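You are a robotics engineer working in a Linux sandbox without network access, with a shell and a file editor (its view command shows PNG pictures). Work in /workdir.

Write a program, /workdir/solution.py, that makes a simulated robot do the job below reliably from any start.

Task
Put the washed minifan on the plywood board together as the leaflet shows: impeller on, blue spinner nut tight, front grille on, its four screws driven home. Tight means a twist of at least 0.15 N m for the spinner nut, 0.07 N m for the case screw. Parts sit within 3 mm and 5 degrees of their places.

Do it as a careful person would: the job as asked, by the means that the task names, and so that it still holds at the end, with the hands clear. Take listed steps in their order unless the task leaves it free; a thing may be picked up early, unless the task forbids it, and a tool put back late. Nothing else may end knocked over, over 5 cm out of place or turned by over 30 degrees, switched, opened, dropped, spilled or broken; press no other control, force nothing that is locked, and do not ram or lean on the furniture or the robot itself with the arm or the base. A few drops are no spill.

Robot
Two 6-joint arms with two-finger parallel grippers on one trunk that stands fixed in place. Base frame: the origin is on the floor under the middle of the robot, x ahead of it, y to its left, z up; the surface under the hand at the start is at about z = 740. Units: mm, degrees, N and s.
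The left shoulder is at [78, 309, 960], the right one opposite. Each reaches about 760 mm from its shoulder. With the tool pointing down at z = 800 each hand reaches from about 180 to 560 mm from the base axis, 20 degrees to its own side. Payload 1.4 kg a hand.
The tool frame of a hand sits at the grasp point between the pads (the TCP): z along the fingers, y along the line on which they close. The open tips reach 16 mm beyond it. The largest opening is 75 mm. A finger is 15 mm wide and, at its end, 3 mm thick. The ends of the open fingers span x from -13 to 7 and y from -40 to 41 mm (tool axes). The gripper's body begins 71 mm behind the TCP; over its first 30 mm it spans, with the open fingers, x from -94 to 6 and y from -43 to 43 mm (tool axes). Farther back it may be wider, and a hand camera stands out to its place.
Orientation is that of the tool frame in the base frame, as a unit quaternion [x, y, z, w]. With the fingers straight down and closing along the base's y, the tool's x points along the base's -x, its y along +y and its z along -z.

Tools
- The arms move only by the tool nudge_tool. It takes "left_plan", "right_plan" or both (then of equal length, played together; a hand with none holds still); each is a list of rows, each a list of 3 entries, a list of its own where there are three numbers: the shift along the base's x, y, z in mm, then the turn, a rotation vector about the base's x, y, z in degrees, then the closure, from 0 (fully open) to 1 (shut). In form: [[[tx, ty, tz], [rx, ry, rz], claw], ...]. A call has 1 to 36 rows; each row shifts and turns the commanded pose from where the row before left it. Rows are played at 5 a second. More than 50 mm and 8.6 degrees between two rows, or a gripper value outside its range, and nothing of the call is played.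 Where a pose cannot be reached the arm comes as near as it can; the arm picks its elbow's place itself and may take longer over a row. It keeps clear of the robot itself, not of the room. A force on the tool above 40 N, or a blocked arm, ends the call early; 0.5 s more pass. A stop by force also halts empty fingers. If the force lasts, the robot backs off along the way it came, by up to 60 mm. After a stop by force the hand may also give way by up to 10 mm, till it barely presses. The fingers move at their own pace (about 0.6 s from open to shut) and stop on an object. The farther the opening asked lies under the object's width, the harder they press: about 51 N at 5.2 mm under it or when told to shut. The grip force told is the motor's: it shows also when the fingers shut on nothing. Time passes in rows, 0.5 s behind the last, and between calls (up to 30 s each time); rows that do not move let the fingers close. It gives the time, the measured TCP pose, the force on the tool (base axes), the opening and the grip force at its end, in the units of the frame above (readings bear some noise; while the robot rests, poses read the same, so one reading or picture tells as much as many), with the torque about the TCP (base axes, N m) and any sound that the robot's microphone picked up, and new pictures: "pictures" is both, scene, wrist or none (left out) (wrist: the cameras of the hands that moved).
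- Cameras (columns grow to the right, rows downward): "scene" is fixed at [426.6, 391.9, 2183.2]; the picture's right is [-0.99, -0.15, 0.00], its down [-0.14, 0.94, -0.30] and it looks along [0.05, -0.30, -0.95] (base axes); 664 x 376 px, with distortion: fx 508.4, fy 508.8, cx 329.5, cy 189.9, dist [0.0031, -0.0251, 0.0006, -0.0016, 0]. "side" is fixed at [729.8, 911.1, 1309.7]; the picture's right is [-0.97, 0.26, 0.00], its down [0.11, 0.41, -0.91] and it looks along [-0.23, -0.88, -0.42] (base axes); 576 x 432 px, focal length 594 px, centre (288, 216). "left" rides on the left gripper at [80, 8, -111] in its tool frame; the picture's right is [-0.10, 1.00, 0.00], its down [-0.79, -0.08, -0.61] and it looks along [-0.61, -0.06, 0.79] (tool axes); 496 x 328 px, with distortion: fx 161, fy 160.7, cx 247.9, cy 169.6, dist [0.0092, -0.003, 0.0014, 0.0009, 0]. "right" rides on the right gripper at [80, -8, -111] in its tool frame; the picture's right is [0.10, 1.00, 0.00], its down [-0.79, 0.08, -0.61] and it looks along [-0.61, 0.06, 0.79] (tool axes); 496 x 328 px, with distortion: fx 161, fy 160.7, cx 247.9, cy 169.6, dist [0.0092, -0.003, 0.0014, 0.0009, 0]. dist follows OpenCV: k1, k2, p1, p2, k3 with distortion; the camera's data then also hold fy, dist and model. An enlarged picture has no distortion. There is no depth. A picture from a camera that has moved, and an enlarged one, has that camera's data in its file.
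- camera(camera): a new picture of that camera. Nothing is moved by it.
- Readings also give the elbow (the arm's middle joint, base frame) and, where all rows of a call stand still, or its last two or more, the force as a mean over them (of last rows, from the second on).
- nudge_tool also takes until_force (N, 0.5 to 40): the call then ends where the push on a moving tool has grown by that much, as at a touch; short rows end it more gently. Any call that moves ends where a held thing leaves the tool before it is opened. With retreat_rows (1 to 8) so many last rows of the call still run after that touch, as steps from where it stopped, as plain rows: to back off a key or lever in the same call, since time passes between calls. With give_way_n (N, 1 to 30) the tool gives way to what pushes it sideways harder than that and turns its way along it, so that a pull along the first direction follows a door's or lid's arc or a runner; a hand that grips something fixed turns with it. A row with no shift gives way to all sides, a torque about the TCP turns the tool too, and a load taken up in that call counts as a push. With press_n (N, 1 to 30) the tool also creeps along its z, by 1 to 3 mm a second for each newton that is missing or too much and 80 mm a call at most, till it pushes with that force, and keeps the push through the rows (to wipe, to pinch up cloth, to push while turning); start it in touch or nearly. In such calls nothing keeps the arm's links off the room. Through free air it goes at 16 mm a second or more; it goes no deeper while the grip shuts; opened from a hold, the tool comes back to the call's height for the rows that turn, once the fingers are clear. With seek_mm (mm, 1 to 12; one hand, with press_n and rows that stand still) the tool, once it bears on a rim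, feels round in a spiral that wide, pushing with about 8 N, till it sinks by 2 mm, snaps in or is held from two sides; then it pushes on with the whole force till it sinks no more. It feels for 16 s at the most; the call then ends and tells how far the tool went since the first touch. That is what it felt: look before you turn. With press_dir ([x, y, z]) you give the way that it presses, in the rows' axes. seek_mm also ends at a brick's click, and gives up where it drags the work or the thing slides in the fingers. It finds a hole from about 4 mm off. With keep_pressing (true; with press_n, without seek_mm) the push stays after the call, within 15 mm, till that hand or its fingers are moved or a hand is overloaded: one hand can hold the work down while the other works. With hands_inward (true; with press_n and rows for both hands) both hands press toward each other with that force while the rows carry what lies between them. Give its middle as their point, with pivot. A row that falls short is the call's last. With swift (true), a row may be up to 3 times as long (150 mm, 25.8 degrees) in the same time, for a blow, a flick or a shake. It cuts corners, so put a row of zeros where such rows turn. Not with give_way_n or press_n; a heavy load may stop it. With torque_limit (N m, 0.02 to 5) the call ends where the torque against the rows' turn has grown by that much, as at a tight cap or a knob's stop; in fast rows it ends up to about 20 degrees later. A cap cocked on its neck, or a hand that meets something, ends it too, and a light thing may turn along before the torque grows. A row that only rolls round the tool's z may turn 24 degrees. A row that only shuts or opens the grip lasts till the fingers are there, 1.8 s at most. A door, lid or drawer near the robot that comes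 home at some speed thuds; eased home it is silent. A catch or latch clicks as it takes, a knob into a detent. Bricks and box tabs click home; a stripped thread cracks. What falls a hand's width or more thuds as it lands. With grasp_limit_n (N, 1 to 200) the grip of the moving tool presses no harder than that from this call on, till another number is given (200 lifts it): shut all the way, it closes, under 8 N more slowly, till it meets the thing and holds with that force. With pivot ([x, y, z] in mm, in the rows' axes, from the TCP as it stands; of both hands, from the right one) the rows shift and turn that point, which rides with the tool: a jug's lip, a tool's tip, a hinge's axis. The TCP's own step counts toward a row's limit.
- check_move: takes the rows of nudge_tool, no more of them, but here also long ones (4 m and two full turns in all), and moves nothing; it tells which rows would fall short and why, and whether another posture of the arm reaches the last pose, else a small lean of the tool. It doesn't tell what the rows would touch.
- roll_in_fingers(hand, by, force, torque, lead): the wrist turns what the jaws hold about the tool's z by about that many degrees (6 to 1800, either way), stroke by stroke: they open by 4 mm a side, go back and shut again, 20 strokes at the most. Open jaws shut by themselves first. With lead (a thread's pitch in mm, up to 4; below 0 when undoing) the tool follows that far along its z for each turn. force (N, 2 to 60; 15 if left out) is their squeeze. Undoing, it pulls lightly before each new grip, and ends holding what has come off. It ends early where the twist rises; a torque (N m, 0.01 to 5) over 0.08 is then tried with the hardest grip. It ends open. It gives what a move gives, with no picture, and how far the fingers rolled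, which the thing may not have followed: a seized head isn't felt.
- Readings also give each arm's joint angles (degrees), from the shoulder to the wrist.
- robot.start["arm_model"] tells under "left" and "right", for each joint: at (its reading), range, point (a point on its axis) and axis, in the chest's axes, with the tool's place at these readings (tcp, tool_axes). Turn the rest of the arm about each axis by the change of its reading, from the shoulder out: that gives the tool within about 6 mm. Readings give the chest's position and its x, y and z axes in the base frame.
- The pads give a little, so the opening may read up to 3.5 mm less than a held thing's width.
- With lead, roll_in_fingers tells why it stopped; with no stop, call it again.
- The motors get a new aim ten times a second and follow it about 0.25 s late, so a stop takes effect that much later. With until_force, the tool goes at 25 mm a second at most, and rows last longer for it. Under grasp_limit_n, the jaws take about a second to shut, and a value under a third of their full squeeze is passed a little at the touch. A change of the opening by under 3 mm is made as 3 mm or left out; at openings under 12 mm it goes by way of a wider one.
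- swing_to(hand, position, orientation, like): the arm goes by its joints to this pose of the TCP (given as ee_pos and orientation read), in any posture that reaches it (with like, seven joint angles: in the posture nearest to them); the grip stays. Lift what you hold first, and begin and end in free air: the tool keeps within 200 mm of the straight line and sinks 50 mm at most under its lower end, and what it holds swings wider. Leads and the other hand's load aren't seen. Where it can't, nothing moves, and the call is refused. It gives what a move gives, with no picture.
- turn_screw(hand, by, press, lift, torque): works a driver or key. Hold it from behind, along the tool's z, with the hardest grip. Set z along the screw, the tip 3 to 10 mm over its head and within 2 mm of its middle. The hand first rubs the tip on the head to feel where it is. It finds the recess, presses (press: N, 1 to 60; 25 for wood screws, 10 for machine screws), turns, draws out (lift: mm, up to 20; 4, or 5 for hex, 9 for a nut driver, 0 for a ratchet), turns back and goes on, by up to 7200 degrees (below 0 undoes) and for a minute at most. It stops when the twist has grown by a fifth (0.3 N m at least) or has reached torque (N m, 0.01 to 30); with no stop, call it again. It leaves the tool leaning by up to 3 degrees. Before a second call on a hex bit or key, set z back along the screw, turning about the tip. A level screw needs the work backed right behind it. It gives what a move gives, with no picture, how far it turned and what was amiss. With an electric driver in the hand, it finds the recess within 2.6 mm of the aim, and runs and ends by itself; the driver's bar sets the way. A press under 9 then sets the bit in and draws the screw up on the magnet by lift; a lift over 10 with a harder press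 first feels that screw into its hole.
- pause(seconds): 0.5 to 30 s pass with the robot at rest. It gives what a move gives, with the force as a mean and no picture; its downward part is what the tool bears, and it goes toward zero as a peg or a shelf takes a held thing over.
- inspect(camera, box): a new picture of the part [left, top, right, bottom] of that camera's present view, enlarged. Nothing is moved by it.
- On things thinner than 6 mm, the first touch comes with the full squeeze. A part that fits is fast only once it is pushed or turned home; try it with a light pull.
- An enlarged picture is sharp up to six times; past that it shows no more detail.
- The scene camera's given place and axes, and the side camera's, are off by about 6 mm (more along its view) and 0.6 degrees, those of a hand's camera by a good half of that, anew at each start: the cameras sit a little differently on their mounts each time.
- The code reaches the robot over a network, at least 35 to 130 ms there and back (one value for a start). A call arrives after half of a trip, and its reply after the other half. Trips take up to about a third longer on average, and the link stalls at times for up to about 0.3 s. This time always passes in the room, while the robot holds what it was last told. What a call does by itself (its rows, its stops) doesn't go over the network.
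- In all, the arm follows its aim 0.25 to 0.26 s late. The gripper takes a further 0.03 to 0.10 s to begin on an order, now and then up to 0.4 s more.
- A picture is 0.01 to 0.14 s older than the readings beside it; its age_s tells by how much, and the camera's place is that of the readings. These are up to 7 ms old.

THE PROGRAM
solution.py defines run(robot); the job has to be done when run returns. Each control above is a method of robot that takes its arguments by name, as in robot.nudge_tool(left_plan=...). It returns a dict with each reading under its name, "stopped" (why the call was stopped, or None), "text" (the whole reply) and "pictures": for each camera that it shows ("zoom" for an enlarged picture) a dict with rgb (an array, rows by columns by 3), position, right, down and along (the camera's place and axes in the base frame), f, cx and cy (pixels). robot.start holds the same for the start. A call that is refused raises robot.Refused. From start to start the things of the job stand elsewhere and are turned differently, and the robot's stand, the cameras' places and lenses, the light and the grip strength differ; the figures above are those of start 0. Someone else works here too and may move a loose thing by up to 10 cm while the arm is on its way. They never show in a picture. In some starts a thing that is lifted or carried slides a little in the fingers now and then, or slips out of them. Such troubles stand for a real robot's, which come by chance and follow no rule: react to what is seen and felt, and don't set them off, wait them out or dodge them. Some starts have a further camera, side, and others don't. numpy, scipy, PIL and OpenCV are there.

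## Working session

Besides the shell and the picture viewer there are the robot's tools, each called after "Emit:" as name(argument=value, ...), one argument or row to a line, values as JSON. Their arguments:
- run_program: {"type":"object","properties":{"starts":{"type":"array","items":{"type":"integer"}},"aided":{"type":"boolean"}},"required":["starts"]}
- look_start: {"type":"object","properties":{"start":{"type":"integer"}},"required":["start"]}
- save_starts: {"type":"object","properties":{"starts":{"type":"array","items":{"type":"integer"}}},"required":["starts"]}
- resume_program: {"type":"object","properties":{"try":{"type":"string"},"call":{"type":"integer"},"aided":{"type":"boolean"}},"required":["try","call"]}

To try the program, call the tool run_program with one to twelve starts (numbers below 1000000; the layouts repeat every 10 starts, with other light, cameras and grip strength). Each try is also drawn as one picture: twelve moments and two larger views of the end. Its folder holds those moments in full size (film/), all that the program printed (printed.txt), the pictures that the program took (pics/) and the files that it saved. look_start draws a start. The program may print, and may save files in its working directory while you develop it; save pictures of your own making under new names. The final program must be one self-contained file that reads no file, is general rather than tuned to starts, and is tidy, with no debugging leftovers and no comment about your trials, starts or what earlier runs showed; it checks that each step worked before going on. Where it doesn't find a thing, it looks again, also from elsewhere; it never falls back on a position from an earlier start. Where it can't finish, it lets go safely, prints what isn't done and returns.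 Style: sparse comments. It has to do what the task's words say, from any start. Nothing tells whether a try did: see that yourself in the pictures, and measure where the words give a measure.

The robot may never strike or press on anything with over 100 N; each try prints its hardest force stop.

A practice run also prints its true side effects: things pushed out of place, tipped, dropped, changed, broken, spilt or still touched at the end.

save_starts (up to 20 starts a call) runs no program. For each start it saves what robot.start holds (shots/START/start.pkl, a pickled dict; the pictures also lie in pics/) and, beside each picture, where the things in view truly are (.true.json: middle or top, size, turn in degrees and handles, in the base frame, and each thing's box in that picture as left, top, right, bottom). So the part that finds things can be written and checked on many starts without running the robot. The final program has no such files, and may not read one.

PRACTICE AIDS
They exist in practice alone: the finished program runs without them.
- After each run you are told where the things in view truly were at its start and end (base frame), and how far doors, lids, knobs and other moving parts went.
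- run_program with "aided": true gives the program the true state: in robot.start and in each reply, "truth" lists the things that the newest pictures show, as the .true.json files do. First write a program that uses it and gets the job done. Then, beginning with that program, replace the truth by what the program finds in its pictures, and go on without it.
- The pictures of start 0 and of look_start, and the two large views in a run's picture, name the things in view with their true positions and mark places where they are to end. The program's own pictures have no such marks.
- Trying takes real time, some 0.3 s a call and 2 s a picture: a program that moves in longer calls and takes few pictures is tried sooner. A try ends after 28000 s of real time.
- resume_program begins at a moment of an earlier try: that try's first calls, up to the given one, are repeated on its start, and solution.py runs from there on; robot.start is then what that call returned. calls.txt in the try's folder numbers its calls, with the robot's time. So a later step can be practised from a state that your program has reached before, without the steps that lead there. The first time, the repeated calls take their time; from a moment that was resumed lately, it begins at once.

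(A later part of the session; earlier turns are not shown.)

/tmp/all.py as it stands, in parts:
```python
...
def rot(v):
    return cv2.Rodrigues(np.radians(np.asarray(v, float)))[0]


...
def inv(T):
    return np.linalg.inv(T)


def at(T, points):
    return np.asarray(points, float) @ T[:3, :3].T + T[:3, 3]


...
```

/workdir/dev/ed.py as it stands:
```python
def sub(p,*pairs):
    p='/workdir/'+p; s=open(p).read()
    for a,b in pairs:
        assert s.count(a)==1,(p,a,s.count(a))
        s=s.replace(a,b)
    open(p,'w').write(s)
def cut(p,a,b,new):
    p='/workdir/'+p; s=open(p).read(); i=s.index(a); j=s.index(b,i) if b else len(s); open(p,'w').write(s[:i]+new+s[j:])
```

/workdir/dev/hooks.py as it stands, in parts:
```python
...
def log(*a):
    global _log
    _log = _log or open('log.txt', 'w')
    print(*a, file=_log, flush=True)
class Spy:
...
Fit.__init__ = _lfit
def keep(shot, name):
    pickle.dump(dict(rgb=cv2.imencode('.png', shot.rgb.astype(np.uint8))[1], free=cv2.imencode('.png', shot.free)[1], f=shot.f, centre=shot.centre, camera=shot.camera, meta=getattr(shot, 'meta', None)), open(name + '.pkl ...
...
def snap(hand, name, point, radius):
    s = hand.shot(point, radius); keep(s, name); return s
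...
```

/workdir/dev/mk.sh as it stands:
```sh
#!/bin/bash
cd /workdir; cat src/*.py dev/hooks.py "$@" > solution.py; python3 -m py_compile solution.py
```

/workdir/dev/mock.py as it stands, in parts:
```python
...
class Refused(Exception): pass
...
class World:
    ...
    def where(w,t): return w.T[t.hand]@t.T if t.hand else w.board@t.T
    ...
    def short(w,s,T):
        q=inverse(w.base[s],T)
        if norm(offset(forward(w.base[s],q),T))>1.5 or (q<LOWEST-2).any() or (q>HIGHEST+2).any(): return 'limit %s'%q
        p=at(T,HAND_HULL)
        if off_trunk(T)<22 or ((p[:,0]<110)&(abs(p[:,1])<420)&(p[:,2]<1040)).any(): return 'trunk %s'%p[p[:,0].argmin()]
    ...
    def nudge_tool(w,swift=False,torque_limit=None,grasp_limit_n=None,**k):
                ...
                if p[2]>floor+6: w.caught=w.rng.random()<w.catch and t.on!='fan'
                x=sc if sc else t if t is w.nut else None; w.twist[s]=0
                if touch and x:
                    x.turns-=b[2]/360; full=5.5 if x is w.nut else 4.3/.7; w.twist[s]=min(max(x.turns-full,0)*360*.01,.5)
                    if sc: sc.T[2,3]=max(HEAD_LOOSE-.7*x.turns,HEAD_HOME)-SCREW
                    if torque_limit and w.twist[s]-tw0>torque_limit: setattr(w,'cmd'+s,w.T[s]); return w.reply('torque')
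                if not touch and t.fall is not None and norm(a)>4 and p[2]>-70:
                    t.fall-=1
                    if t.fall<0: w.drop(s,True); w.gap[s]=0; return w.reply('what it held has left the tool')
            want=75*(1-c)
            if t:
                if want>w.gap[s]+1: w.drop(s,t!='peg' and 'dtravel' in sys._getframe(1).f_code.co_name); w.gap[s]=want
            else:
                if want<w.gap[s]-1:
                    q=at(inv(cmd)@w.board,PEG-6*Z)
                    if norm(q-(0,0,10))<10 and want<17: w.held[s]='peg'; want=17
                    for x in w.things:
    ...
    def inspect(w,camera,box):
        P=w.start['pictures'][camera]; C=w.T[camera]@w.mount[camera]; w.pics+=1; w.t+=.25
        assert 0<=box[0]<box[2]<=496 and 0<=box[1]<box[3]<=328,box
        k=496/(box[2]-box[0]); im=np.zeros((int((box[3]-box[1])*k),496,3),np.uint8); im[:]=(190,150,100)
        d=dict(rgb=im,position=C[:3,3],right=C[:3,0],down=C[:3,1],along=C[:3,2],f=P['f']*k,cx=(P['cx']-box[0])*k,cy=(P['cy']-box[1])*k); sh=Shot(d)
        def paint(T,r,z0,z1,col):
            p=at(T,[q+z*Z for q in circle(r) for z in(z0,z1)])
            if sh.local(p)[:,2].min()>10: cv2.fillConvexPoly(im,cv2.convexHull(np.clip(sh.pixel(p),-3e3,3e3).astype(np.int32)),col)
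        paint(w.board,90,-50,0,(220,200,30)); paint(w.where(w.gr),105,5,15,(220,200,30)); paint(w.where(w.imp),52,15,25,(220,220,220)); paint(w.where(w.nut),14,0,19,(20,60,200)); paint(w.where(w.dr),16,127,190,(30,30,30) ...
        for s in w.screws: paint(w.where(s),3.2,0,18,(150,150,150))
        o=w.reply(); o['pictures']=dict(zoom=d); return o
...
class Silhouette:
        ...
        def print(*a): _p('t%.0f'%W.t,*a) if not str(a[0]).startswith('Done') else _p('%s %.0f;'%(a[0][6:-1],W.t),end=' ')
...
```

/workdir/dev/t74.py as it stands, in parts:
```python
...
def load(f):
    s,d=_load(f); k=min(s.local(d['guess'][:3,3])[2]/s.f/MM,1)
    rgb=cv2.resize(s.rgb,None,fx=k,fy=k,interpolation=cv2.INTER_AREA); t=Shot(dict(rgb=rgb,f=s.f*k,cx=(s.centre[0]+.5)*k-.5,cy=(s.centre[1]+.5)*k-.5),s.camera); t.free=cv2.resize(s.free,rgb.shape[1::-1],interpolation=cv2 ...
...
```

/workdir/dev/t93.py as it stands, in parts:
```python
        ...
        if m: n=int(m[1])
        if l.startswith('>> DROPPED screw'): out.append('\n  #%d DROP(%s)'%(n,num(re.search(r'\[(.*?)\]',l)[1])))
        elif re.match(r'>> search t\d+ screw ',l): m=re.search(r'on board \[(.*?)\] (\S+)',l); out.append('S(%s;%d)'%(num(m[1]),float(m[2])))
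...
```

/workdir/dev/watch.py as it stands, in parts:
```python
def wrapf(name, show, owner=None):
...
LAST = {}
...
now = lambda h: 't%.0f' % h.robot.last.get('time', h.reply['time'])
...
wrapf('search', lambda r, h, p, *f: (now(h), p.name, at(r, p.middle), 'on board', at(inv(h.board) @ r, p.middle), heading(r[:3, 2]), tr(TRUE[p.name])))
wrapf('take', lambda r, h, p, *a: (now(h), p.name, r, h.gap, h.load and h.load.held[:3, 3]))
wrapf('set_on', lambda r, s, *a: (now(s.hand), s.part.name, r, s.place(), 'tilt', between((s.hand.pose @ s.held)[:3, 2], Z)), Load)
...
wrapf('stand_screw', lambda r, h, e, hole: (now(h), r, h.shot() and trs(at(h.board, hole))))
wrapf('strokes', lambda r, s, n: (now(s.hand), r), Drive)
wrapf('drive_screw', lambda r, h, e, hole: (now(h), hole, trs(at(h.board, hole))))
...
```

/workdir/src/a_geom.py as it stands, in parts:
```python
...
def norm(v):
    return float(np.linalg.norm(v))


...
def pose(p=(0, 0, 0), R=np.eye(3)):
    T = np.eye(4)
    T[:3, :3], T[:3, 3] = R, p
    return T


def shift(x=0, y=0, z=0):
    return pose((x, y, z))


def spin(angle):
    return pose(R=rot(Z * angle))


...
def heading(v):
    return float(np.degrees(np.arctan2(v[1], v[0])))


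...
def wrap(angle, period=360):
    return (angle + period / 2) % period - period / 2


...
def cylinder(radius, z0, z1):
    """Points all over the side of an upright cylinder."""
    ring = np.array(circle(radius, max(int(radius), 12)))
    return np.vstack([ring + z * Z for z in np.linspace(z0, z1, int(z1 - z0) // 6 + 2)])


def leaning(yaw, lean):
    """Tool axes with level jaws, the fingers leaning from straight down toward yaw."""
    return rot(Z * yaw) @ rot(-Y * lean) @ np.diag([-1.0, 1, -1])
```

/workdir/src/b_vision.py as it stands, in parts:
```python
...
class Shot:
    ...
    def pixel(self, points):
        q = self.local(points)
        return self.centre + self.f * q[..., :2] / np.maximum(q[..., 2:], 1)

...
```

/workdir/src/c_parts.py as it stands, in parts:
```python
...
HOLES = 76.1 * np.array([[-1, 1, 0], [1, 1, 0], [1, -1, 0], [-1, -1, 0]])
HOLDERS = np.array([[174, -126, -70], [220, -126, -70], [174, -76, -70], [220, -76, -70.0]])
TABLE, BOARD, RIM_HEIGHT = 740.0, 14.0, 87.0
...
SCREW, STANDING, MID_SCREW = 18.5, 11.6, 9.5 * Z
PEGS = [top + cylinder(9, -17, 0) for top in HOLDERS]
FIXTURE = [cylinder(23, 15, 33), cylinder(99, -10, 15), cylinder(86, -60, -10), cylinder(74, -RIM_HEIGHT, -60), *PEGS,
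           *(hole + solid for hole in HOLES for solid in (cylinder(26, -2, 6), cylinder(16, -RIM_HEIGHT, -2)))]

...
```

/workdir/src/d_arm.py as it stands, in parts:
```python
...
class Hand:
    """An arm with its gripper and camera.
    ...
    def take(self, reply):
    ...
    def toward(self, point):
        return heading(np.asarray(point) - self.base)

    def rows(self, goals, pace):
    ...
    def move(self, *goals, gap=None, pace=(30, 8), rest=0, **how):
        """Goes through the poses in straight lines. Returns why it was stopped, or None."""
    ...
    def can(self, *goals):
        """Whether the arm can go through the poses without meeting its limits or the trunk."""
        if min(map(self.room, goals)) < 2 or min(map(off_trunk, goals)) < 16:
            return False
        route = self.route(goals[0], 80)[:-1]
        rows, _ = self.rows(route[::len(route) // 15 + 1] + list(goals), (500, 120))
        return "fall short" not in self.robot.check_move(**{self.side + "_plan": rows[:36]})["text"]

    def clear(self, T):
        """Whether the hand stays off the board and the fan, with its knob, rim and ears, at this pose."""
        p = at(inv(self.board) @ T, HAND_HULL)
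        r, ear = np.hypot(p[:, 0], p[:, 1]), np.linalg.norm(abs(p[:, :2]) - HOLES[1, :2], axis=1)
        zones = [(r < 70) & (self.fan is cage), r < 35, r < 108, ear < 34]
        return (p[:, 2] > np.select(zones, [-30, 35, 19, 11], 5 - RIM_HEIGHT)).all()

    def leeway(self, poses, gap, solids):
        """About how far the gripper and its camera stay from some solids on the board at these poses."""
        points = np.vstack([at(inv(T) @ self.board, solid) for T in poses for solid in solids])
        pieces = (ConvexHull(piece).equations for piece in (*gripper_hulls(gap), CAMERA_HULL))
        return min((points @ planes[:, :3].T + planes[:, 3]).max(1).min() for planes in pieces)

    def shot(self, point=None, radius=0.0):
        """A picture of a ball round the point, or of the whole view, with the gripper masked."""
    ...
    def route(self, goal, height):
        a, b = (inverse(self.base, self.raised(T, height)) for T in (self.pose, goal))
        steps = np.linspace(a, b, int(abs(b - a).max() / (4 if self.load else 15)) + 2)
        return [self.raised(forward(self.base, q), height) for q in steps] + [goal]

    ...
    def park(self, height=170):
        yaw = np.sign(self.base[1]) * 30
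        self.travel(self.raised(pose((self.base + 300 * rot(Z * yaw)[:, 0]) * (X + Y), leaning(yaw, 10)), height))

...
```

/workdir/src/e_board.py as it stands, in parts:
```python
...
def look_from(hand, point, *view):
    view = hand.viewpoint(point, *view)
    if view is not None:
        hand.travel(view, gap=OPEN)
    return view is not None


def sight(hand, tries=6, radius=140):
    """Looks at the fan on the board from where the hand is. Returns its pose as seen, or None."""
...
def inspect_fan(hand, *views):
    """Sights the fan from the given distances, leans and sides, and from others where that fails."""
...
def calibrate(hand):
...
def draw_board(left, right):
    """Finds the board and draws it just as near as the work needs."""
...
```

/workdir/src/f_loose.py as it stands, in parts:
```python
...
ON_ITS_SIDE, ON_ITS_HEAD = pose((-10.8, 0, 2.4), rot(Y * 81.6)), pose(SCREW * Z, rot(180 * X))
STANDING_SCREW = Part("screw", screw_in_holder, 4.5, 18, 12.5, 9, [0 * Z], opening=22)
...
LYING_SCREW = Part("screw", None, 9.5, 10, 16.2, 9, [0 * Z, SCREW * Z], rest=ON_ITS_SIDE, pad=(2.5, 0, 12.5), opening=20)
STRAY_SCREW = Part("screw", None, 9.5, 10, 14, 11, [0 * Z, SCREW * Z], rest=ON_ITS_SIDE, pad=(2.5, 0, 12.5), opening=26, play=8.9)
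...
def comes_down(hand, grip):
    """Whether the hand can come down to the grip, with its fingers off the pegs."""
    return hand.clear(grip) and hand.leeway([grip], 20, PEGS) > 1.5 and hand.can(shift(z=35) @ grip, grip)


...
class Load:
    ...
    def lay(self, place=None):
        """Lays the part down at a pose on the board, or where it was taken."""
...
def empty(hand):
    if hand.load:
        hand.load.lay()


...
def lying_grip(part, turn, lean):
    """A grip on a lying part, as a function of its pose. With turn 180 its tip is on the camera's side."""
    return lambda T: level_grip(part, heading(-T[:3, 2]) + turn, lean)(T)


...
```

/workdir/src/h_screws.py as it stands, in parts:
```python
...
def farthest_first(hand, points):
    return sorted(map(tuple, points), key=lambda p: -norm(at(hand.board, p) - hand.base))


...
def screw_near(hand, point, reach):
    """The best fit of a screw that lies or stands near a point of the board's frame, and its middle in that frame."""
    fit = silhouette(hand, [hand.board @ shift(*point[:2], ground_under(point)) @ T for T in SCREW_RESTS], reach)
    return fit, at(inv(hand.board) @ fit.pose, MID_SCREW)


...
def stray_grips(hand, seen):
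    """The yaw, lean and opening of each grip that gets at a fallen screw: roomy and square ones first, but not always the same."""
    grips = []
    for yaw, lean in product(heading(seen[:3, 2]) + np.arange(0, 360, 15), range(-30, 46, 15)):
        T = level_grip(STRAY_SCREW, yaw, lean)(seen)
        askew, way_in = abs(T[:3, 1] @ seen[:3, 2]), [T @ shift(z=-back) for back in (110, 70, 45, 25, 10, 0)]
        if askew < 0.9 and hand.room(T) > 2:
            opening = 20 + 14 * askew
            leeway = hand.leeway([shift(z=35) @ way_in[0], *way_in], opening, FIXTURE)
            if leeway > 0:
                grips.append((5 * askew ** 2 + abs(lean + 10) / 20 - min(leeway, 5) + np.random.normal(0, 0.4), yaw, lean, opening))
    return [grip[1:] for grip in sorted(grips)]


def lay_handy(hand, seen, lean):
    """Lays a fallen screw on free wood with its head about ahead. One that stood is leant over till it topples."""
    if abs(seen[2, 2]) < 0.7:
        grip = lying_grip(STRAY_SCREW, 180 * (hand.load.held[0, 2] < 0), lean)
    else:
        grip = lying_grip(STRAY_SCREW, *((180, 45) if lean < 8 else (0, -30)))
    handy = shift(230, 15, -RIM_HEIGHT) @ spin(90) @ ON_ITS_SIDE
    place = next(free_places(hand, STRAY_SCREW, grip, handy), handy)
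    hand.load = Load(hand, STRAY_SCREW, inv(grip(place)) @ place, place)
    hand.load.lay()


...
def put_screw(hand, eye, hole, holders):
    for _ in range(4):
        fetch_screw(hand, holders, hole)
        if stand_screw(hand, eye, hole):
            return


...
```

```bash
cd /workdir && cat > dev/cover2.py <<'EOF'
import sys; N=int(sys.argv[1]); sys.argv=['x']
src=open('/workdir/dev/mock.py').read().split("if __name__")[0]; exec(src)
W=World(N); L,R=Hand(W,'left'),Hand(W,'right'); draw_board(L,R); R.fan=grille
R.can=lambda *g: min(map(R.room,g))>=2 and not any(W.short('right',T) for T in g)
for x,y in ((85,0),(90,0),(90,30),(90,-30),(100,0),(100,30),(100,-30),(110,20),(85,-40),(75,46),(0,-85),(30,-80),(60,105),(20,110)):
    out=[]
    for tilts in ((0,),(-20,20)):
        ok=0; best=[]
        for a in range(0,180,60):
            seen=R.board@shift(x,y,-87)@spin(a)@shift(1.4)@ON_ITS_SIDE; b=(-99,)
            for yaw,lean,tilt in product(heading(seen[:3,2])+np.arange(0,360,15),range(-30,46,15),tilts):
                T=pose(at(seen,STRAY_SCREW.grip)+abs(tilt)/6*Z,rot(Z*yaw)@rot(X*tilt)@leaning(0,lean))@pose(-np.array(STRAY_SCREW.pad))
                askew=abs(T[:3,1]@seen[:3,2]); way=[T@shift(z=-d) for d in (110,70,45,25,10,0)]
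                if askew<.9 and R.can(way[0],T): b=max(b,(round(R.leeway([shift(z=35)@way[0],*way],20+14*askew,FIXTURE)),int(wrap(yaw-R.toward(T[:3,3]))),lean,tilt))
            best.append(b)
        out.append(best)
    print((x,y),*out,flush=True)
EOF
OMP_NUM_THREADS=1 timeout 570 python3 dev/cover2.py 1 > /tmp/c1.txt & OMP_NUM_THREADS=1 timeout 570 python3 dev/cover2.py 4 > /tmp/c2.txt; wait; cat /tmp/c1.txt /tmp/c2.txt | tr -d ' '
```

```text
(85,0)[(-2,21,45,0),(-3,36,45,0),(-5,21,45,0)][(-1,-128,-30,20),(0,-128,-30,20),(-5,6,45,20)]
(90,0)[(0,-127,-30,0),(-2,21,45,0),(-4,21,45,0)][(2,-128,-30,20),(2,-127,-30,20),(-3,-8,45,20)]
(90,30)[(0,-124,-30,0),(0,-123,-30,0),(-4,25,45,0)][(7,-124,-30,20),(5,-124,-30,20),(-1,-4,45,20)]
(90,-30)[(-1,17,45,0),(-3,33,45,0),(-3,17,45,0)][(3,62,45,-20),(1,63,45,-20),(-2,-27,45,20)]
(100,0)[(7,-127,-30,0),(4,-126,-30,0),(0,22,45,0)][(9,-127,-30,20),(7,-127,-30,20),(2,-23,45,20)]
(100,30)[(8,-123,-30,0),(7,-123,-30,0),(-1,26,45,0)][(12,-123,-30,20),(11,-123,-30,20),(4,-19,45,20)]
(100,-30)[(3,2,45,0),(0,18,45,0),(-1,3,45,0)][(6,63,45,-20),(7,-115,-30,20),(2,-27,45,20)]
(110,20)[(12,-124,-30,0),(11,-123,-30,0),(1,10,45,0)][(18,-124,-30,20),(18,-124,-30,20),(7,-19,45,20)]
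(85,-40)[(-3,16,45,0),(-3,16,45,0),(-5,16,45,0)][(0,46,45,-20),(-1,46,45,-20),(-3,-13,45,20)]
(75,46)[(-6,41,45,0),(-6,26,45,0),(-9,26,45,0)][(-3,56,45,-20),(-4,41,45,-20),(-5,11,45,20)]
(0,-85)[(-10,-52,45,0),(2,97,-30,0),(2,97,-30,0)][(2,112,-30,-20),(0,112,-30,-20),(0,112,-30,-20)]
(30,-80)[(-15,-51,45,0),(-2,98,-30,0),(-2,98,-30,0)][(-1,98,-30,-20),(-3,98,-30,-20),(-2,98,-30,-20)]
(60,105)[(-1,-102,-30,0),(2,-102,-30,0),(-15,31,45,0)][(6,-57,-15,20),(10,-57,-15,20),(10,-57,-15,20)]
(20,110)[(-3,-104,-30,0),(1,-104,-30,0),(-19,0,15,0)][(7,-89,-30,20),(12,-89,-30,20),(11,-89,-30,20)]
(85,0)[(-2,20,45,0),(-3,36,45,0),(-5,21,45,0)][(-2,51,45,-20),(0,-128,-30,20),(-5,6,45,20)]
(90,0)[(-2,21,45,0),(-2,21,45,0),(-4,21,45,0)][(2,-128,-30,20),(2,-128,-30,20),(-3,-8,45,20)]
(90,30)[(0,-124,-30,0),(0,-124,-30,0),(-4,24,45,0)][(7,-124,-30,20),(5,-124,-30,20),(-1,-5,45,20)]
(90,-30)[(-1,17,45,0),(-3,32,45,0),(-3,17,45,0)][(3,62,45,-20),(1,63,45,-20),(-2,-27,45,20)]
(100,0)[(7,-127,-30,0),(4,-127,-30,0),(0,21,45,0)][(9,-128,-30,20),(7,-127,-30,20),(2,-23,45,20)]
(100,30)[(8,-124,-30,0),(7,-123,-30,0),(-1,25,45,0)][(12,-124,-30,20),(11,-123,-30,20),(4,-19,45,20)]
(100,-30)[(3,2,45,0),(0,18,45,0),(-1,2,45,0)][(6,63,45,-20),(7,-116,-30,20),(2,-27,45,20)]
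(110,20)[(12,-124,-30,0),(11,-124,-30,0),(1,9,45,0)][(18,-124,-30,20),(18,-124,-30,20),(7,-20,45,20)]
(85,-40)[(-3,15,45,0),(-3,16,45,0),(-5,15,45,0)][(0,45,45,-20),(-1,46,45,-20),(-3,-14,45,20)]
(75,46)[(-6,41,45,0),(-6,26,45,0),(-9,25,45,0)][(-3,56,45,-20),(-4,41,45,-20),(-5,11,45,20)]
(0,-85)[(-10,-52,45,0),(2,97,-30,0),(2,97,-30,0)][(2,111,-30,-20),(0,112,-30,-20),(0,112,-30,-20)]
(30,-80)[(-15,-51,45,0),(-2,98,-30,0),(-2,98,-30,0)][(-1,97,-30,-20),(-3,98,-30,-20),(-2,98,-30,-20)]
(60,105)[(-1,-103,-30,0),(2,-102,-30,0),(-15,31,45,0)][(6,-58,-15,20),(10,-58,-15,20),(10,-58,-15,20)]
(20,110)[(-3,-104,-30,0),(-11,-119,-30,0),(-19,0,15,0)][(7,-89,-30,20),(12,-89,-30,20),(11,-89,-30,20)]
```

```bash
cd /workdir && cat > /tmp/e6.py <<'EOF'
exec(open('/workdir/dev/ed.py').read())
sub('src/c_parts.py',("""FIXTURE = [cylinder(23, 15, 33), cylinder(99, -10, 15), cylinder(86, -60, -10), cylinder(74, -RIM_HEIGHT, -60), *PEGS,
           *(hole""","""FIXTURE = [cylinder(23, 15, 33), cylinder(99, 0, 15), cylinder(92, -9, 0), cylinder(86, -60, -9), cylinder(74, -RIM_HEIGHT, -60),
           *PEGS, *(hole"""))
sub('src/h_screws.py',("range(-30, 46, 15)):","(-30, -15, 0, 15, 32, 48)):"),("if leeway > 0:","if leeway > -2.5:  # the hulls are that much larger than the fingers"),("(180, 45) if","(180, 48) if"))
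sub('dev/hooks.py',("def keep(shot, name):","""_sil = Silhouette.__init__
def _lsil(s, shot, poses, reach):
    t = time.time(); _sil(s, shot, poses, reach); _n[0] += 1; name = 's%03d_%d' % (_n[0], reach); B = shot.meta['board']; m = at(s.pose, MID_SCREW)
    near = [(np.array(t['centre']) - m, t['tilt']) for t in LAST.get('case screw', []) if norm(np.array(t['centre']) - m) < 25]
    log('   ', name, 'score %.2f' % s.score, at(inv(B), m), 'z %.1f hd %.0f' % (s.pose[2, 2], heading((inv(B) @ s.pose)[:3, 2])), 'moved', m - at(poses[0], MID_SCREW), near, '%.1fs' % (time.time() - t))
    px = shot.pixel(at(s.pose, np.vstack([cylinder(2.5, 0, 1), cylinder(4.5, 14, 18)])))
    pickle.dump(dict(rgb=cv2.imencode('.png', shot.rgb.astype(np.uint8))[1], free=cv2.imencode('.png', shot.free)[1], f=shot.f, centre=shot.centre, camera=shot.camera, poses=poses, reach=reach,
                     pose=s.pose, score=s.score, meta=shot.meta, pixel=px, true=LAST.get('case screw')), open(name + '.pkl', 'wb'))
Silhouette.__init__ = _lsil
def keep(shot, name):"""))
sub('dev/watch.py',("wrapf('take', lambda","wrapf('seize', lambda"),
("wrapf('strokes',","""def loose(h): return [(at(inv(h.board), t['centre']), t['tilt']) for t in LAST.get('case screw', []) if t['centre'][2] < 771 or t['tilt'] > 10]
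wrapf('steel_round', lambda r, h, x, y: (now(h), x, y, r, 'TRUE', h.shot() and loose(h)))
wrapf('stray_grips', lambda r, h, seen: (len(r), [(int(wrap(y - heading(seen[:3, 2]))), l, int(o)) for y, l, o in r[:4]]))
wrapf('move_screw', lambda r, h, seen: (now(h), r, 'TRUE', h.shot() and loose(h)))
wrapf('take_fallen', lambda r, h, seen, hole: (now(h), r, bool(h.load), at(inv(h.board) @ seen, MID_SCREW), '%.1f' % seen[2, 2]))
wrapf('find_again', lambda r, h: (now(h), h.board[:3, 3]))
wrapf('strokes',"""))
EOF
python3 /tmp/e6.py; cat > dev/e42.py <<'EOF'
_run = run
DROPS = {}
_travel = Hand.travel
RNG = [None]
def _dtravel(s, goal, height=80, gap=None):
    rng = RNG[0]
    if s.robot.last.get('time', 0) > LIMIT[0]: LIMIT[0] += 200; raise s.robot.Refused('time')
    if s.load and DROPS.get(s.load.part.name) and sys._getframe(1).f_code.co_name != 'lay':
        DROPS[s.load.part.name] -= 1; part = s.load.part
        s.aim = s.reading; r = [s.pose] + s.route(goal, height); where = [at(inv(s.board) @ T @ s.load.held, part.middle) for T in r]
        ok = [k for k, p in enumerate(where) if norm(p[:2]) > 125 and np.linalg.norm((HOLES - p)[:, :2], axis=1).min() > 36] or [0]
        k = ok[int(len(ok) * rng.random() ** 1.5)]; T = r[k] @ pose(R=rot(rng.normal(0, 9, 3)))
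        rows, s.aim = s.rows(r[:k] + [T], (30, 8)); rows = rows[:36]
        rows[-1] = [rows[-1][0], rows[-1][1], 1 - (part.width + 12) / 75]
        s.take(s.robot.nudge_tool(**{s.side + '_plan': rows})); s.aim = s.reading; s.move(gap=0, rest=3)
        snap(s, 'drop_%d' % s.robot.n, None, 0)
        log('>> DROPPED', part.name, where[k], loose(s))
        return 'left the tool'
    return _travel(s, goal, height, gap)
Hand.travel = _dtravel
LIMIT = [1050]
def run(robot):
    robot = Spy(robot); rng = RNG[0] = np.random.default_rng(int(abs(sum(robot.start['pictures']['scene']['position'])) * 10))
    left, right = Hand(robot, "left"), Hand(robot, "right")
    def attempt(f, *a):
        try: f(*a); return True
        except Failed as e: print('failed', f.__name__, e); return False
    def upturn(holder):
        h = right; seen = h.board @ pose(holder + (STANDING - SCREW) * Z)
        yaw = h.toward(seen[:3, 3])
        if not take(h, STANDING_SCREW, seen, lambda T: pose(at(T, 16 * Z), leaning(yaw, -12)) @ shift(-2.5, 0, -12.5), 200): return
        T = pose(at(h.board, (235, 20, -82)), leaning(yaw, 48)) @ shift(-2.5, 0, -12.5)
        h.load.lay(inv(h.board) @ T @ h.load.held)
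        look_from(h, at(h.board, (235, 25, -84)), 280, 5); sight(h); fit, _ = screw_near(h, np.array([235, 25.]), 40)
        g = lying_grip(LYING_SCREW, 0, -28)
        if fit.score < .55 or not comes_down(h, g(fit.pose)) or not take(h, LYING_SCREW, fit.pose, g, 200): return
        for _ in range(200):
            p = at(h.board, (rng.uniform(130, 270), rng.uniform(-150, 40), -83.5)); T = pose(p, leaning(h.toward(p) + rng.uniform(-60, 60), 51)) @ shift(-2.5, 0, -12.5)
            if comes_down(h, T): break
        h.load.lay(inv(h.board) @ T @ h.load.held); h.shot(); log('>> DROPPED upturned', loose(h))
    def screw(k, hole, holder):
        FIXTURE.pop()
        if k == 3: upturn(np.array(holder))
        else: DROPS['screw'] = 1
        put_screw(right, left, np.array(hole), iter([holder] * (k != 3)))
    try:
        draw_board(left, right)
        attempt(put_impeller, right); empty(right); right.park(); calibrate(left)
        if attempt(put_grille, left, right):
            inspect_fan(right); hs = farthest_first(right, HOLDERS); FIXTURE.extend(np.array(h) + cylinder(6, 0, 13) for h in hs[::-1])
            for k, hole, holder in zip((0, 3, 1, 2), farthest_first(right, HOLES)[::-1], hs):
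                attempt(screw, k, hole, holder); empty(right)
    except robot.Refused as e: print('refused', e)
    DROPS.clear(); empty(left); left.park(); empty(right); attempt(return_board, right); right.park()
EOF
dev/mk.sh dev/watch.py dev/e42.py; cat > dev/mock42.py <<'EOF'
import sys,os; N=eval(sys.argv[1]); E=sys.argv[2]; sys.argv=['x']
exec(open('/workdir/dev/mock.py').read().split("if __name__")[0])
os.makedirs('/tmp/mk',exist_ok=True); os.chdir('/tmp/mk')
for f in ('hooks','watch',E): exec(compile(open('/workdir/dev/%s.py'%f).read(),f,'exec'))
W=World(N,verbose=False); run(W); print(W.t,[round(float(t.T[2,3]),1) for t in W.things])
EOF
OMP_NUM_THREADS=1 timeout 500 python3 dev/mock42.py 3 e42 2>&1 | tail -20 | cut -c1-200; grep -E "showerr|take_fallen|DROPPED|move_screw|stray_g" /tmp/mk/log.txt | grep -v "find_tip\|set_in" | cut -c1-200 | head -40
```

```text
   !! released in the air screw [170.19 -76.56 -41.83]
failed screw a fallen screw could not be picked up
   !! released in the air screw [ 166.5  -111.67  -22.65]
   !! released in the air screw [ 224.89 -127.26  -32.66]
failed screw a fallen screw could not be picked up
493.4499999999945 [-41.0, -87.0, 0.0, -80.0, -4.2, -87.0, -87.0, -4.2]
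>> DROPPED screw [174.  -76.  -42.4] []
>> stray_grips 43 [(-165, -15, 23), (-180, 0, 20), (165, 0, 23), (-165, 0, 23)]
#253 move_screw t253.3 r at [234.1   23.56 -35.05] err [ 0. -0.  0.] [ 0.  0. -0.] F [0 0 0] M [0, 0, 0] gap 19.999999999999996 0  
#262 move_screw t263.4 r at [234.1   23.56  39.95] err [ 0. -0. -0.] [0. 0. 0.] F [0 0 0] M [0, 0, 0] gap 7.5 0  
>> move_screw t277 True TRUE []
>> take_fallen t277 True False [233.62  25.46 -83.21] 0.1
>> take_fallen t302 True True [244.96   0.01 -83.21] 0.1
>> DROPPED screw [ 167.72 -112.81  -23.05] []
>> take_fallen t369 True True [ 166.49 -111.67  -77.5 ] 1.0
>> DROPPED screw [ 220.  -126.   -32.5] []
```

```bash
cd /workdir && sed -i 's/iter(\[holder\] \* (k != 3))/iter([holder] * (1 + (k != 3)))/' dev/e42.py && dev/mk.sh dev/watch.py dev/e42.py && cp -r src old/src_041
```

```text
(no output)
```

Emit:
run_program(
  starts=[84,85,86,87,88,89,90,91,92,93],
  aided=true,
)

```text
start 84: the program ran to its end; ended at 769 s after 637 calls; force stops 1, the hardest at 40 N; side effects: none; picture: runs/041_start84/film.png
truly, at the start (base frame, mm): fan impeller middle [525.0, -180.0, 769.0], turned -135.0 degrees; front grille middle [796.0, 199.0, 773.0], turned -135.0 degrees; spinner nut middle [618.0, 223.0, 763.0], turned -77.0 degrees; case screw middle [407.0, -14.0, 773.0], turned -135.0 degrees; case screw middle [376.0, -46.0, 773.0], turned -135.0 degrees; hair oil box middle [255.0, -501.0, 757.0], turned -133.0 degrees; perfume box middle [195.0, -441.0, 758.0], turned -138.0 degrees; serum box middle [316.0, -561.0, 755.0], turned -132.0 degrees; night cream box middle [171.0, -586.0, 760.0], turned -128.0 degrees; soap box middle [110.0, -526.0, 754.0], turned -131.0 degrees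; powder box middle [231.0, -646.0, 751.0], turned -141.0 degrees; mascara box middle [376.0, -620.0, 751.0], turned -130.0 degrees; lipstick box middle [291.0, -706.0, 752.0], turned -139.0 degrees; cross screwdriver middle [390.0, -209.0, 769.0], turned -45.0 degrees; brown carton left wall middle [69.0, -724.0, 749.0], turned to 2.0 degrees (shut 90.0, open 0.0); brown carton left bottom flap middle [5.0, -660.0, 749.0], turned to 0.0 degrees (shut 90.0, open 0.0)
truly, at the end (base frame, mm): fan impeller middle [610.0, 26.0, 815.0], turned -111.0 degrees; front grille middle [611.0, 27.0, 854.0], turned -134.0 degrees; spinner nut middle [610.0, 228.0, 763.0], turned -77.0 degrees; case screw middle [503.0, 24.0, 846.0], turned -123.0 degrees; case screw middle [612.0, -82.0, 846.0], turned -156.0 degrees; case screw middle [608.0, 133.0, 846.0], turned -128.0 degrees; case screw middle [718.0, 28.0, 846.0], turned 124.0 degrees; hair oil box middle [255.0, -501.0, 757.0], turned -133.0 degrees; serum box middle [316.0, -561.0, 755.0], turned -132.0 degrees; perfume box middle [195.0, -441.0, 758.0], turned -138.0 degrees; mascara box middle [376.0, -620.0, 751.0], turned -130.0 degrees; night cream box middle [171.0, -586.0, 760.0], turned -128.0 degrees; powder box middle [231.0, -646.0, 751.0], turned -141.0 degrees; soap box middle [110.0, -526.0, 754.0], turned -131.0 degrees; cross screwdriver middle [387.0, -210.0, 769.0], turned -43.0 degrees; lipstick box middle [291.0, -706.0, 752.0], turned -139.0 degrees
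truly, parts that move: brown carton left wall turns from 90 (shut) to 0 (open) degrees: 2 at the start, 2 to 2 on the way, 2 at the end; brown carton left bottom flap turns from 90 (shut) to 0 (open) degrees: 0 at the start, 0 to 0 on the way, 0 at the end

start 85: the program ran to its end; ended at 757 s after 671 calls; force stops 0; side effects: none; picture: runs/041_start85/film.png
truly, at the start (base frame, mm): fan impeller middle [497.0, -250.0, 769.0], turned -139.0 degrees; front grille middle [771.0, 85.0, 773.0], turned -140.0 degrees; spinner nut middle [611.0, 130.0, 763.0], turned -139.0 degrees; case screw middle [425.0, -114.0, 773.0], turned -139.0 degrees; case screw middle [392.0, -76.0, 773.0], turned -139.0 degrees; case screw middle [358.0, -105.0, 773.0], turned -139.0 degrees; cross screwdriver middle [361.0, -268.0, 769.0], turned -49.0 degrees; motor cage middle [612.0, -62.0, 797.0], turned -139.0 degrees; fan board middle [607.0, -56.0, 780.0], turned -139.0 degrees; perfume box middle [149.0, -485.0, 758.0], turned -142.0 degrees
truly, at the end (base frame, mm): fan impeller middle [620.0, -52.0, 815.0], turned -117.0 degrees; front grille middle [620.0, -52.0, 854.0], turned -140.0 degrees; spinner nut middle [630.0, 133.0, 763.0], turned -140.0 degrees; case screw middle [513.0, -43.0, 846.0], turned -18.0 degrees; case screw middle [608.0, -163.0, 849.0], turned -169.0 degrees; case screw middle [459.0, -201.0, 757.0], turned -150.0 degrees; case screw middle [727.0, -62.0, 846.0], turned 163.0 degrees; hair oil box middle [204.0, -549.0, 757.0], turned -137.0 degrees; perfume box middle [149.0, -485.0, 758.0], turned -142.0 degrees; serum box middle [260.0, -613.0, 755.0], turned -136.0 degrees; cross screwdriver middle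 [371.0, -262.0, 769.0], turned -50.0 degrees; mascara box middle [316.0, -678.0, 751.0], turned -134.0 degrees; night cream box middle [114.0, -628.0, 760.0], turned -132.0 degrees; powder box middle [169.0, -692.0, 751.0], turned -145.0 degrees; lipstick box middle [225.0, -756.0, 752.0], turned -143.0 degrees

start 86: the program ran to its end; ended at 1227 s after 1161 calls; force stops 1, the hardest at 40 N; side effects: none; picture: runs/041_start86/film.png
truly, at the start (base frame, mm): fan impeller middle [627.0, -197.0, 769.0], turned -105.0 degrees; front grille middle [671.0, 267.0, 773.0], turned -105.0 degrees; spinner nut middle [507.0, 181.0, 763.0], turned -105.0 degrees; case screw middle [491.0, -125.0, 773.0], turned -105.0 degrees; case screw middle [442.0, -112.0, 773.0], turned -105.0 degrees; case screw middle [479.0, -168.0, 773.0], turned -105.0 degrees; case screw middle [431.0, -156.0, 773.0], turned -105.0 degrees; cross screwdriver middle [525.0, -289.0, 769.0], turned -15.0 degrees
truly, at the end (base frame, mm): fan impeller middle [610.0, 40.0, 815.0], turned -75.0 degrees; front grille middle [610.0, 40.0, 854.0], turned -103.0 degrees; spinner nut middle [509.0, 195.0, 763.0], turned -103.0 degrees; case screw middle [667.0, -51.0, 846.0], turned -120.0 degrees; case screw middle [553.0, -87.0, 757.0], turned -111.0 degrees; case screw middle [553.0, 131.0, 846.0], turned 38.0 degrees; case screw middle [560.0, -197.0, 757.0], turned 152.0 degrees; perfume box middle [472.0, -587.0, 758.0], turned -108.0 degrees; cross screwdriver middle [541.0, -278.0, 769.0], turned -12.0 degrees; hair oil box middle [554.0, -609.0, 757.0], turned -103.0 degrees; soap box middle [442.0, -703.0, 754.0], turned -101.0 degrees; serum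 box middle [637.0, -631.0, 755.0], turned -102.0 degrees
failed screw a fallen screw could not be picked up
refused time

start 87: the program ran to its end; ended at 886 s after 790 calls; force stops 0; side effects: none; picture: runs/041_start87/film.png
truly, at the start (base frame, mm): fan impeller middle [614.0, -230.0, 769.0], turned -101.0 degrees; front grille middle [630.0, 236.0, 773.0], turned -101.0 degrees; spinner nut middle [465.0, 151.0, 763.0], turned -26.0 degrees; case screw middle [474.0, -167.0, 773.0], turned -101.0 degrees; case screw middle [425.0, -157.0, 773.0], turned -101.0 degrees; case screw middle [465.0, -211.0, 773.0], turned -101.0 degrees; case screw middle [416.0, -201.0, 773.0], turned -101.0 degrees; perfume box middle [484.0, -629.0, 758.0], turned -104.0 degrees; cross screwdriver middle [518.0, -328.0, 769.0], turned -11.0 degrees; soap box middle [461.0, -747.0, 754.0], turned -97.0 degrees; hair oil box middle [567.0, -646.0, 757.0], turned -99.0 degrees
truly, at the end (base frame, mm): fan impeller middle [584.0, -9.0, 815.0], turned -70.0 degrees; front grille middle [585.0, -10.0, 854.0], turned -101.0 degrees; spinner nut middle [470.0, 152.0, 763.0], turned -26.0 degrees; case screw middle [495.0, -69.0, 846.0], turned -108.0 degrees; case screw middle [428.0, -158.0, 773.0], turned -105.0 degrees; case screw middle [524.0, 80.0, 846.0], turned 139.0 degrees; case screw middle [553.0, -237.0, 757.0], turned -84.0 degrees; cross screwdriver middle [523.0, -328.0, 769.0], turned -10.0 degrees; perfume box middle [484.0, -629.0, 758.0], turned -104.0 degrees; hair oil box middle [567.0, -646.0, 757.0], turned -99.0 degrees; soap box middle [461.0, -747.0, 754.0], turned -97.0 degrees
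failed screw a fallen screw could not be picked up
failed screw a fallen screw could not be picked up

start 88: the program ran to its end; ended at 821 s after 749 calls; force stops 0; side effects: none; picture: runs/041_start88/film.png
truly, at the start (base frame, mm): fan impeller middle [494.0, -202.0, 769.0], turned -137.0 degrees; front grille middle [806.0, 162.0, 773.0], turned -61.0 degrees; spinner nut middle [596.0, 181.0, 763.0], turned -137.0 degrees; case screw middle [418.0, -68.0, 773.0], turned -137.0 degrees; case screw middle [384.0, -32.0, 773.0], turned -137.0 degrees; case screw middle [385.0, -99.0, 773.0], turned -137.0 degrees; case screw middle [351.0, -62.0, 773.0], turned -137.0 degrees; cross screwdriver middle [359.0, -225.0, 769.0], turned -47.0 degrees; motor cage middle [603.0, -11.0, 797.0], turned -137.0 degrees; fan board middle [598.0, -4.0, 780.0], turned -137.0 degrees; perfume box middle [155.0, -449.0, 758.0], turned -140.0 degrees
truly, at the end (base frame, mm): fan impeller middle [587.0, -6.0, 815.0], turned -118.0 degrees; front grille middle [588.0, -5.0, 854.0], turned -48.0 degrees; spinner nut middle [590.0, 180.0, 763.0], turned -138.0 degrees; case screw middle [593.0, 101.0, 846.0], turned -59.0 degrees; case screw middle [582.0, -113.0, 846.0], turned -158.0 degrees; case screw middle [407.0, -169.0, 757.0], turned -168.0 degrees; case screw middle [695.0, -11.0, 846.0], turned 80.0 degrees; hair oil box middle [212.0, -511.0, 757.0], turned -135.0 degrees; serum box middle [270.0, -573.0, 755.0], turned -134.0 degrees; perfume box middle [155.0, -449.0, 758.0], turned -140.0 degrees; mascara box middle [328.0, -636.0, 751.0], turned -132.0 degrees; cross screwdriver middle [347.0, -225.0, 769.0], turned -48.0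 degrees; night cream box middle [124.0, -593.0, 760.0], turned -130.0 degrees; powder box middle [182.0, -655.0, 751.0], turned -143.0 degrees; soap box middle [67.0, -530.0, 754.0], turned -133.0 degrees; lipstick box middle [240.0, -717.0, 752.0], turned -141.0 degrees
failed screw a fallen screw could not be picked up

start 89: the program ran to its end; ended at 960 s after 1036 calls; force stops 0; side effects: none; picture: runs/041_start89/film.png
truly, at the start (base frame, mm): fan impeller middle [668.0, -205.0, 769.0], turned -99.0 degrees; front grille middle [664.0, 261.0, 773.0], turned -99.0 degrees; spinner nut middle [510.0, 159.0, 763.0], turned -99.0 degrees; case screw middle [525.0, -147.0, 773.0], turned -99.0 degrees; case screw middle [475.0, -139.0, 773.0], turned -99.0 degrees; case screw middle [518.0, -192.0, 773.0], turned -99.0 degrees; case screw middle [468.0, -184.0, 773.0], turned -99.0 degrees; cross screwdriver middle [576.0, -307.0, 769.0], turned -9.0 degrees
truly, at the end (base frame, mm): fan impeller middle [550.0, -167.0, 815.0], turned -57.0 degrees; front grille middle [550.0, -167.0, 854.0], turned -93.0 degrees; spinner nut middle [423.0, -32.0, 763.0], turned -93.0 degrees; case screw middle [470.0, -239.0, 846.0], turned -168.0 degrees; case screw middle [449.0, -326.0, 757.0], turned -60.0 degrees; case screw middle [479.0, -87.0, 846.0], turned 136.0 degrees; case screw middle [414.0, -379.0, 773.0], turned -93.0 degrees; cross screwdriver middle [534.0, -490.0, 769.0], turned -2.0 degrees; perfume box middle [554.0, -609.0, 758.0], turned -102.0 degrees; motor cage middle [559.0, -167.0, 797.0], turned -93.0 degrees; soap box middle [535.0, -728.0, 754.0], turned -95.0 degrees; hair oil box middle [638.0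, -622.0, 757.0], turned -97.0 degrees; fan board middle [550.0, -166.0, 780.0], turned -93.0 degrees
failed screw a fallen screw could not be picked up
failed screw a fallen screw could not be picked up
failed return_board the fan is not to be seen

start 90: the program ran to its end; ended at 1043 s after 883 calls; force stops 0; side effects: none; picture: runs/041_start90/film.png
truly, at the start (base frame, mm): fan impeller middle [490.0, -245.0, 769.0], turned -139.0 degrees; front grille middle [790.0, 112.0, 773.0], turned -139.0 degrees; spinner nut middle [606.0, 134.0, 763.0], turned -139.0 degrees; case screw middle [386.0, -70.0, 773.0], turned -139.0 degrees; case screw middle [384.0, -138.0, 773.0], turned -139.0 degrees; case screw middle [352.0, -100.0, 773.0], turned -139.0 degrees; cross screwdriver middle [353.0, -263.0, 769.0], turned -49.0 degrees; motor cage middle [606.0, -58.0, 797.0], turned -139.0 degrees; fan board middle [600.0, -51.0, 780.0], turned -139.0 degrees; perfume box middle [140.0, -479.0, 758.0], turned -142.0 degrees
truly, at the end (base frame, mm): fan impeller middle [597.0, -53.0, 815.0], turned -119.0 degrees; front grille middle [598.0, -53.0, 854.0], turned -140.0 degrees; spinner nut middle [606.0, 133.0, 763.0], turned -140.0 degrees; case screw middle [490.0, -44.0, 846.0], turned -78.0 degrees; case screw middle [588.0, -160.0, 846.0], turned -159.0 degrees; case screw middle [606.0, 54.0, 846.0], turned -56.0 degrees; case screw middle [704.0, -62.0, 846.0], turned 141.0 degrees; hair oil box middle [196.0, -543.0, 757.0], turned -137.0 degrees; serum box middle [251.0, -608.0, 755.0], turned -136.0 degrees; perfume box middle [140.0, -479.0, 758.0], turned -142.0 degrees; cross screwdriver middle [348.0,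 -263.0, 769.0], turned -50.0 degrees; mascara box middle [307.0, -672.0, 751.0], turned -134.0 degrees; night cream box middle [105.0, -621.0, 760.0], turned -132.0 degrees; powder box middle [160.0, -686.0, 751.0], turned -145.0 degrees; soap box middle [49.0, -557.0, 754.0], turned -135.0 degrees; lipstick box middle [215.0, -750.0, 752.0], turned -143.0 degrees

start 91: the program ran to its end; ended at 1088 s after 1015 calls; force stops 1, the hardest at 40 N; side effects: none; picture: runs/041_start91/film.png
truly, at the start (base frame, mm): fan impeller middle [491.0, -222.0, 769.0], turned -138.0 degrees; front grille middle [784.0, 140.0, 773.0], turned -138.0 degrees; spinner nut middle [580.0, 155.0, 763.0], turned 47.0 degrees; case screw middle [384.0, -49.0, 773.0], turned -138.0 degrees; case screw middle [384.0, -117.0, 773.0], turned -138.0 degrees; case screw middle [350.0, -79.0, 773.0], turned -138.0 degrees; cross screwdriver middle [355.0, -242.0, 769.0], turned -48.0 degrees; perfume box middle [146.0, -462.0, 758.0], turned -141.0 degrees; motor cage middle [603.0, -33.0, 797.0], turned -138.0 degrees; fan board middle [598.0, -26.0, 780.0], turned -138.0 degrees; hair oil box middle [203.0, -526.0, 757.0], turned -136.0 degrees
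truly, at the end (base frame, mm): fan impeller middle [599.0, -23.0, 815.0], turned -115.0 degrees; front grille middle [600.0, -22.0, 854.0], turned -138.0 degrees; spinner nut middle [583.0, 159.0, 763.0], turned 47.0 degrees; case screw middle [492.0, -16.0, 846.0], turned 149.0 degrees; case screw middle [593.0, -130.0, 846.0], turned -158.0 degrees; case screw middle [605.0, 85.0, 846.0], turned 131.0 degrees; case screw middle [707.0, -28.0, 846.0], turned -10.0 degrees; hair oil box middle [203.0, -526.0, 757.0], turned -136.0 degrees; serum box middle [260.0, -589.0, 755.0], turned -135.0 degrees; perfume box middle [146.0, -462.0, 758.0], turned -141.0 degrees; cross screwdriver middle [357.0, -240.0, 769.0], turned -48.0 degrees; mascara box middle [316.0, -652.0, 751.0], turned -133.0 degrees; night cream box middle [113.0, -605.0, 760.0], turned -131.0 degrees; powder box middle [170.0, -669.0, 751.0], turned -144.0 degrees; soap box middle [57.0, -542.0, 754.0], turned -134.0 degrees; lipstick box middle [227.0, -732.0, 752.0], turned -142.0 degrees

start 92: the program ran to its end; ended at 984 s after 904 calls; force stops 0; side effects: none; picture: runs/041_start92/film.png
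truly, at the start (base frame, mm): fan impeller middle [661.0, -109.0, 769.0], turned -76.0 degrees; front grille middle [480.0, 321.0, 773.0], turned -76.0 degrees; spinner nut middle [377.0, 149.0, 763.0], turned -9.0 degrees; case screw middle [507.0, -110.0, 773.0], turned -76.0 degrees; case screw middle [458.0, -122.0, 773.0], turned -76.0 degrees; case screw middle [517.0, -154.0, 773.0], turned -76.0 degrees; case screw middle [469.0, -166.0, 773.0], turned -76.0 degrees; motor cage middle [547.0, 80.0, 797.0], turned -76.0 degrees; fan board middle [539.0, 78.0, 780.0], turned -76.0 degrees; cross screwdriver middle [615.0, -238.0, 769.0], turned 14.0 degrees
truly, at the end (base frame, mm): fan impeller middle [545.0, 82.0, 815.0], turned -50.0 degrees; front grille middle [545.0, 81.0, 854.0], turned -76.0 degrees; spinner nut middle [385.0, 155.0, 763.0], turned -9.0 degrees; case screw middle [490.0, -10.0, 846.0], turned -64.0 degrees; case screw middle [616.0, -137.0, 757.0], turned -72.0 degrees; case screw middle [453.0, 137.0, 846.0], turned -143.0 degrees; case screw middle [516.0, -132.0, 757.0], turned -59.0 degrees; cross screwdriver middle [627.0, -231.0, 769.0], turned 15.0 degrees
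failed screw a fallen screw could not be picked up
failed screw a fallen screw could not be picked up

start 93: the program ran to its end; ended at 662 s after 545 calls; force stops 0; side effects: none; picture: runs/041_start93/film.png
truly, at the start (base frame, mm): fan impeller middle [656.0, -106.0, 769.0], turned -95.0 degrees; front grille middle [625.0, 359.0, 773.0], turned -95.0 degrees; spinner nut middle [477.0, 247.0, 763.0], turned -95.0 degrees; case screw middle [506.0, -102.0, 773.0], turned -95.0 degrees; case screw middle [456.0, -97.0, 773.0], turned -95.0 degrees; perfume box middle [566.0, -517.0, 758.0], turned -98.0 degrees; cross screwdriver middle [570.0, -214.0, 769.0], turned -5.0 degrees
truly, at the end (base frame, mm): fan impeller middle [609.0, 118.0, 815.0], turned -66.0 degrees; front grille middle [608.0, 118.0, 854.0], turned -95.0 degrees; spinner nut middle [485.0, 256.0, 763.0], turned -95.0 degrees; case screw middle [527.0, 49.0, 846.0], turned 110.0 degrees; case screw middle [678.0, 36.0, 846.0], turned -94.0 degrees; case screw middle [539.0, 200.0, 846.0], turned 138.0 degrees; perfume box middle [566.0, -517.0, 758.0], turned -98.0 degrees; soap box middle [555.0, -636.0, 754.0], turned -91.0 degrees; hair oil box middle [651.0, -525.0, 757.0], turned -93.0 degrees; cross screwdriver middle [584.0, -206.0, 769.0], turned -4.0 degrees
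```

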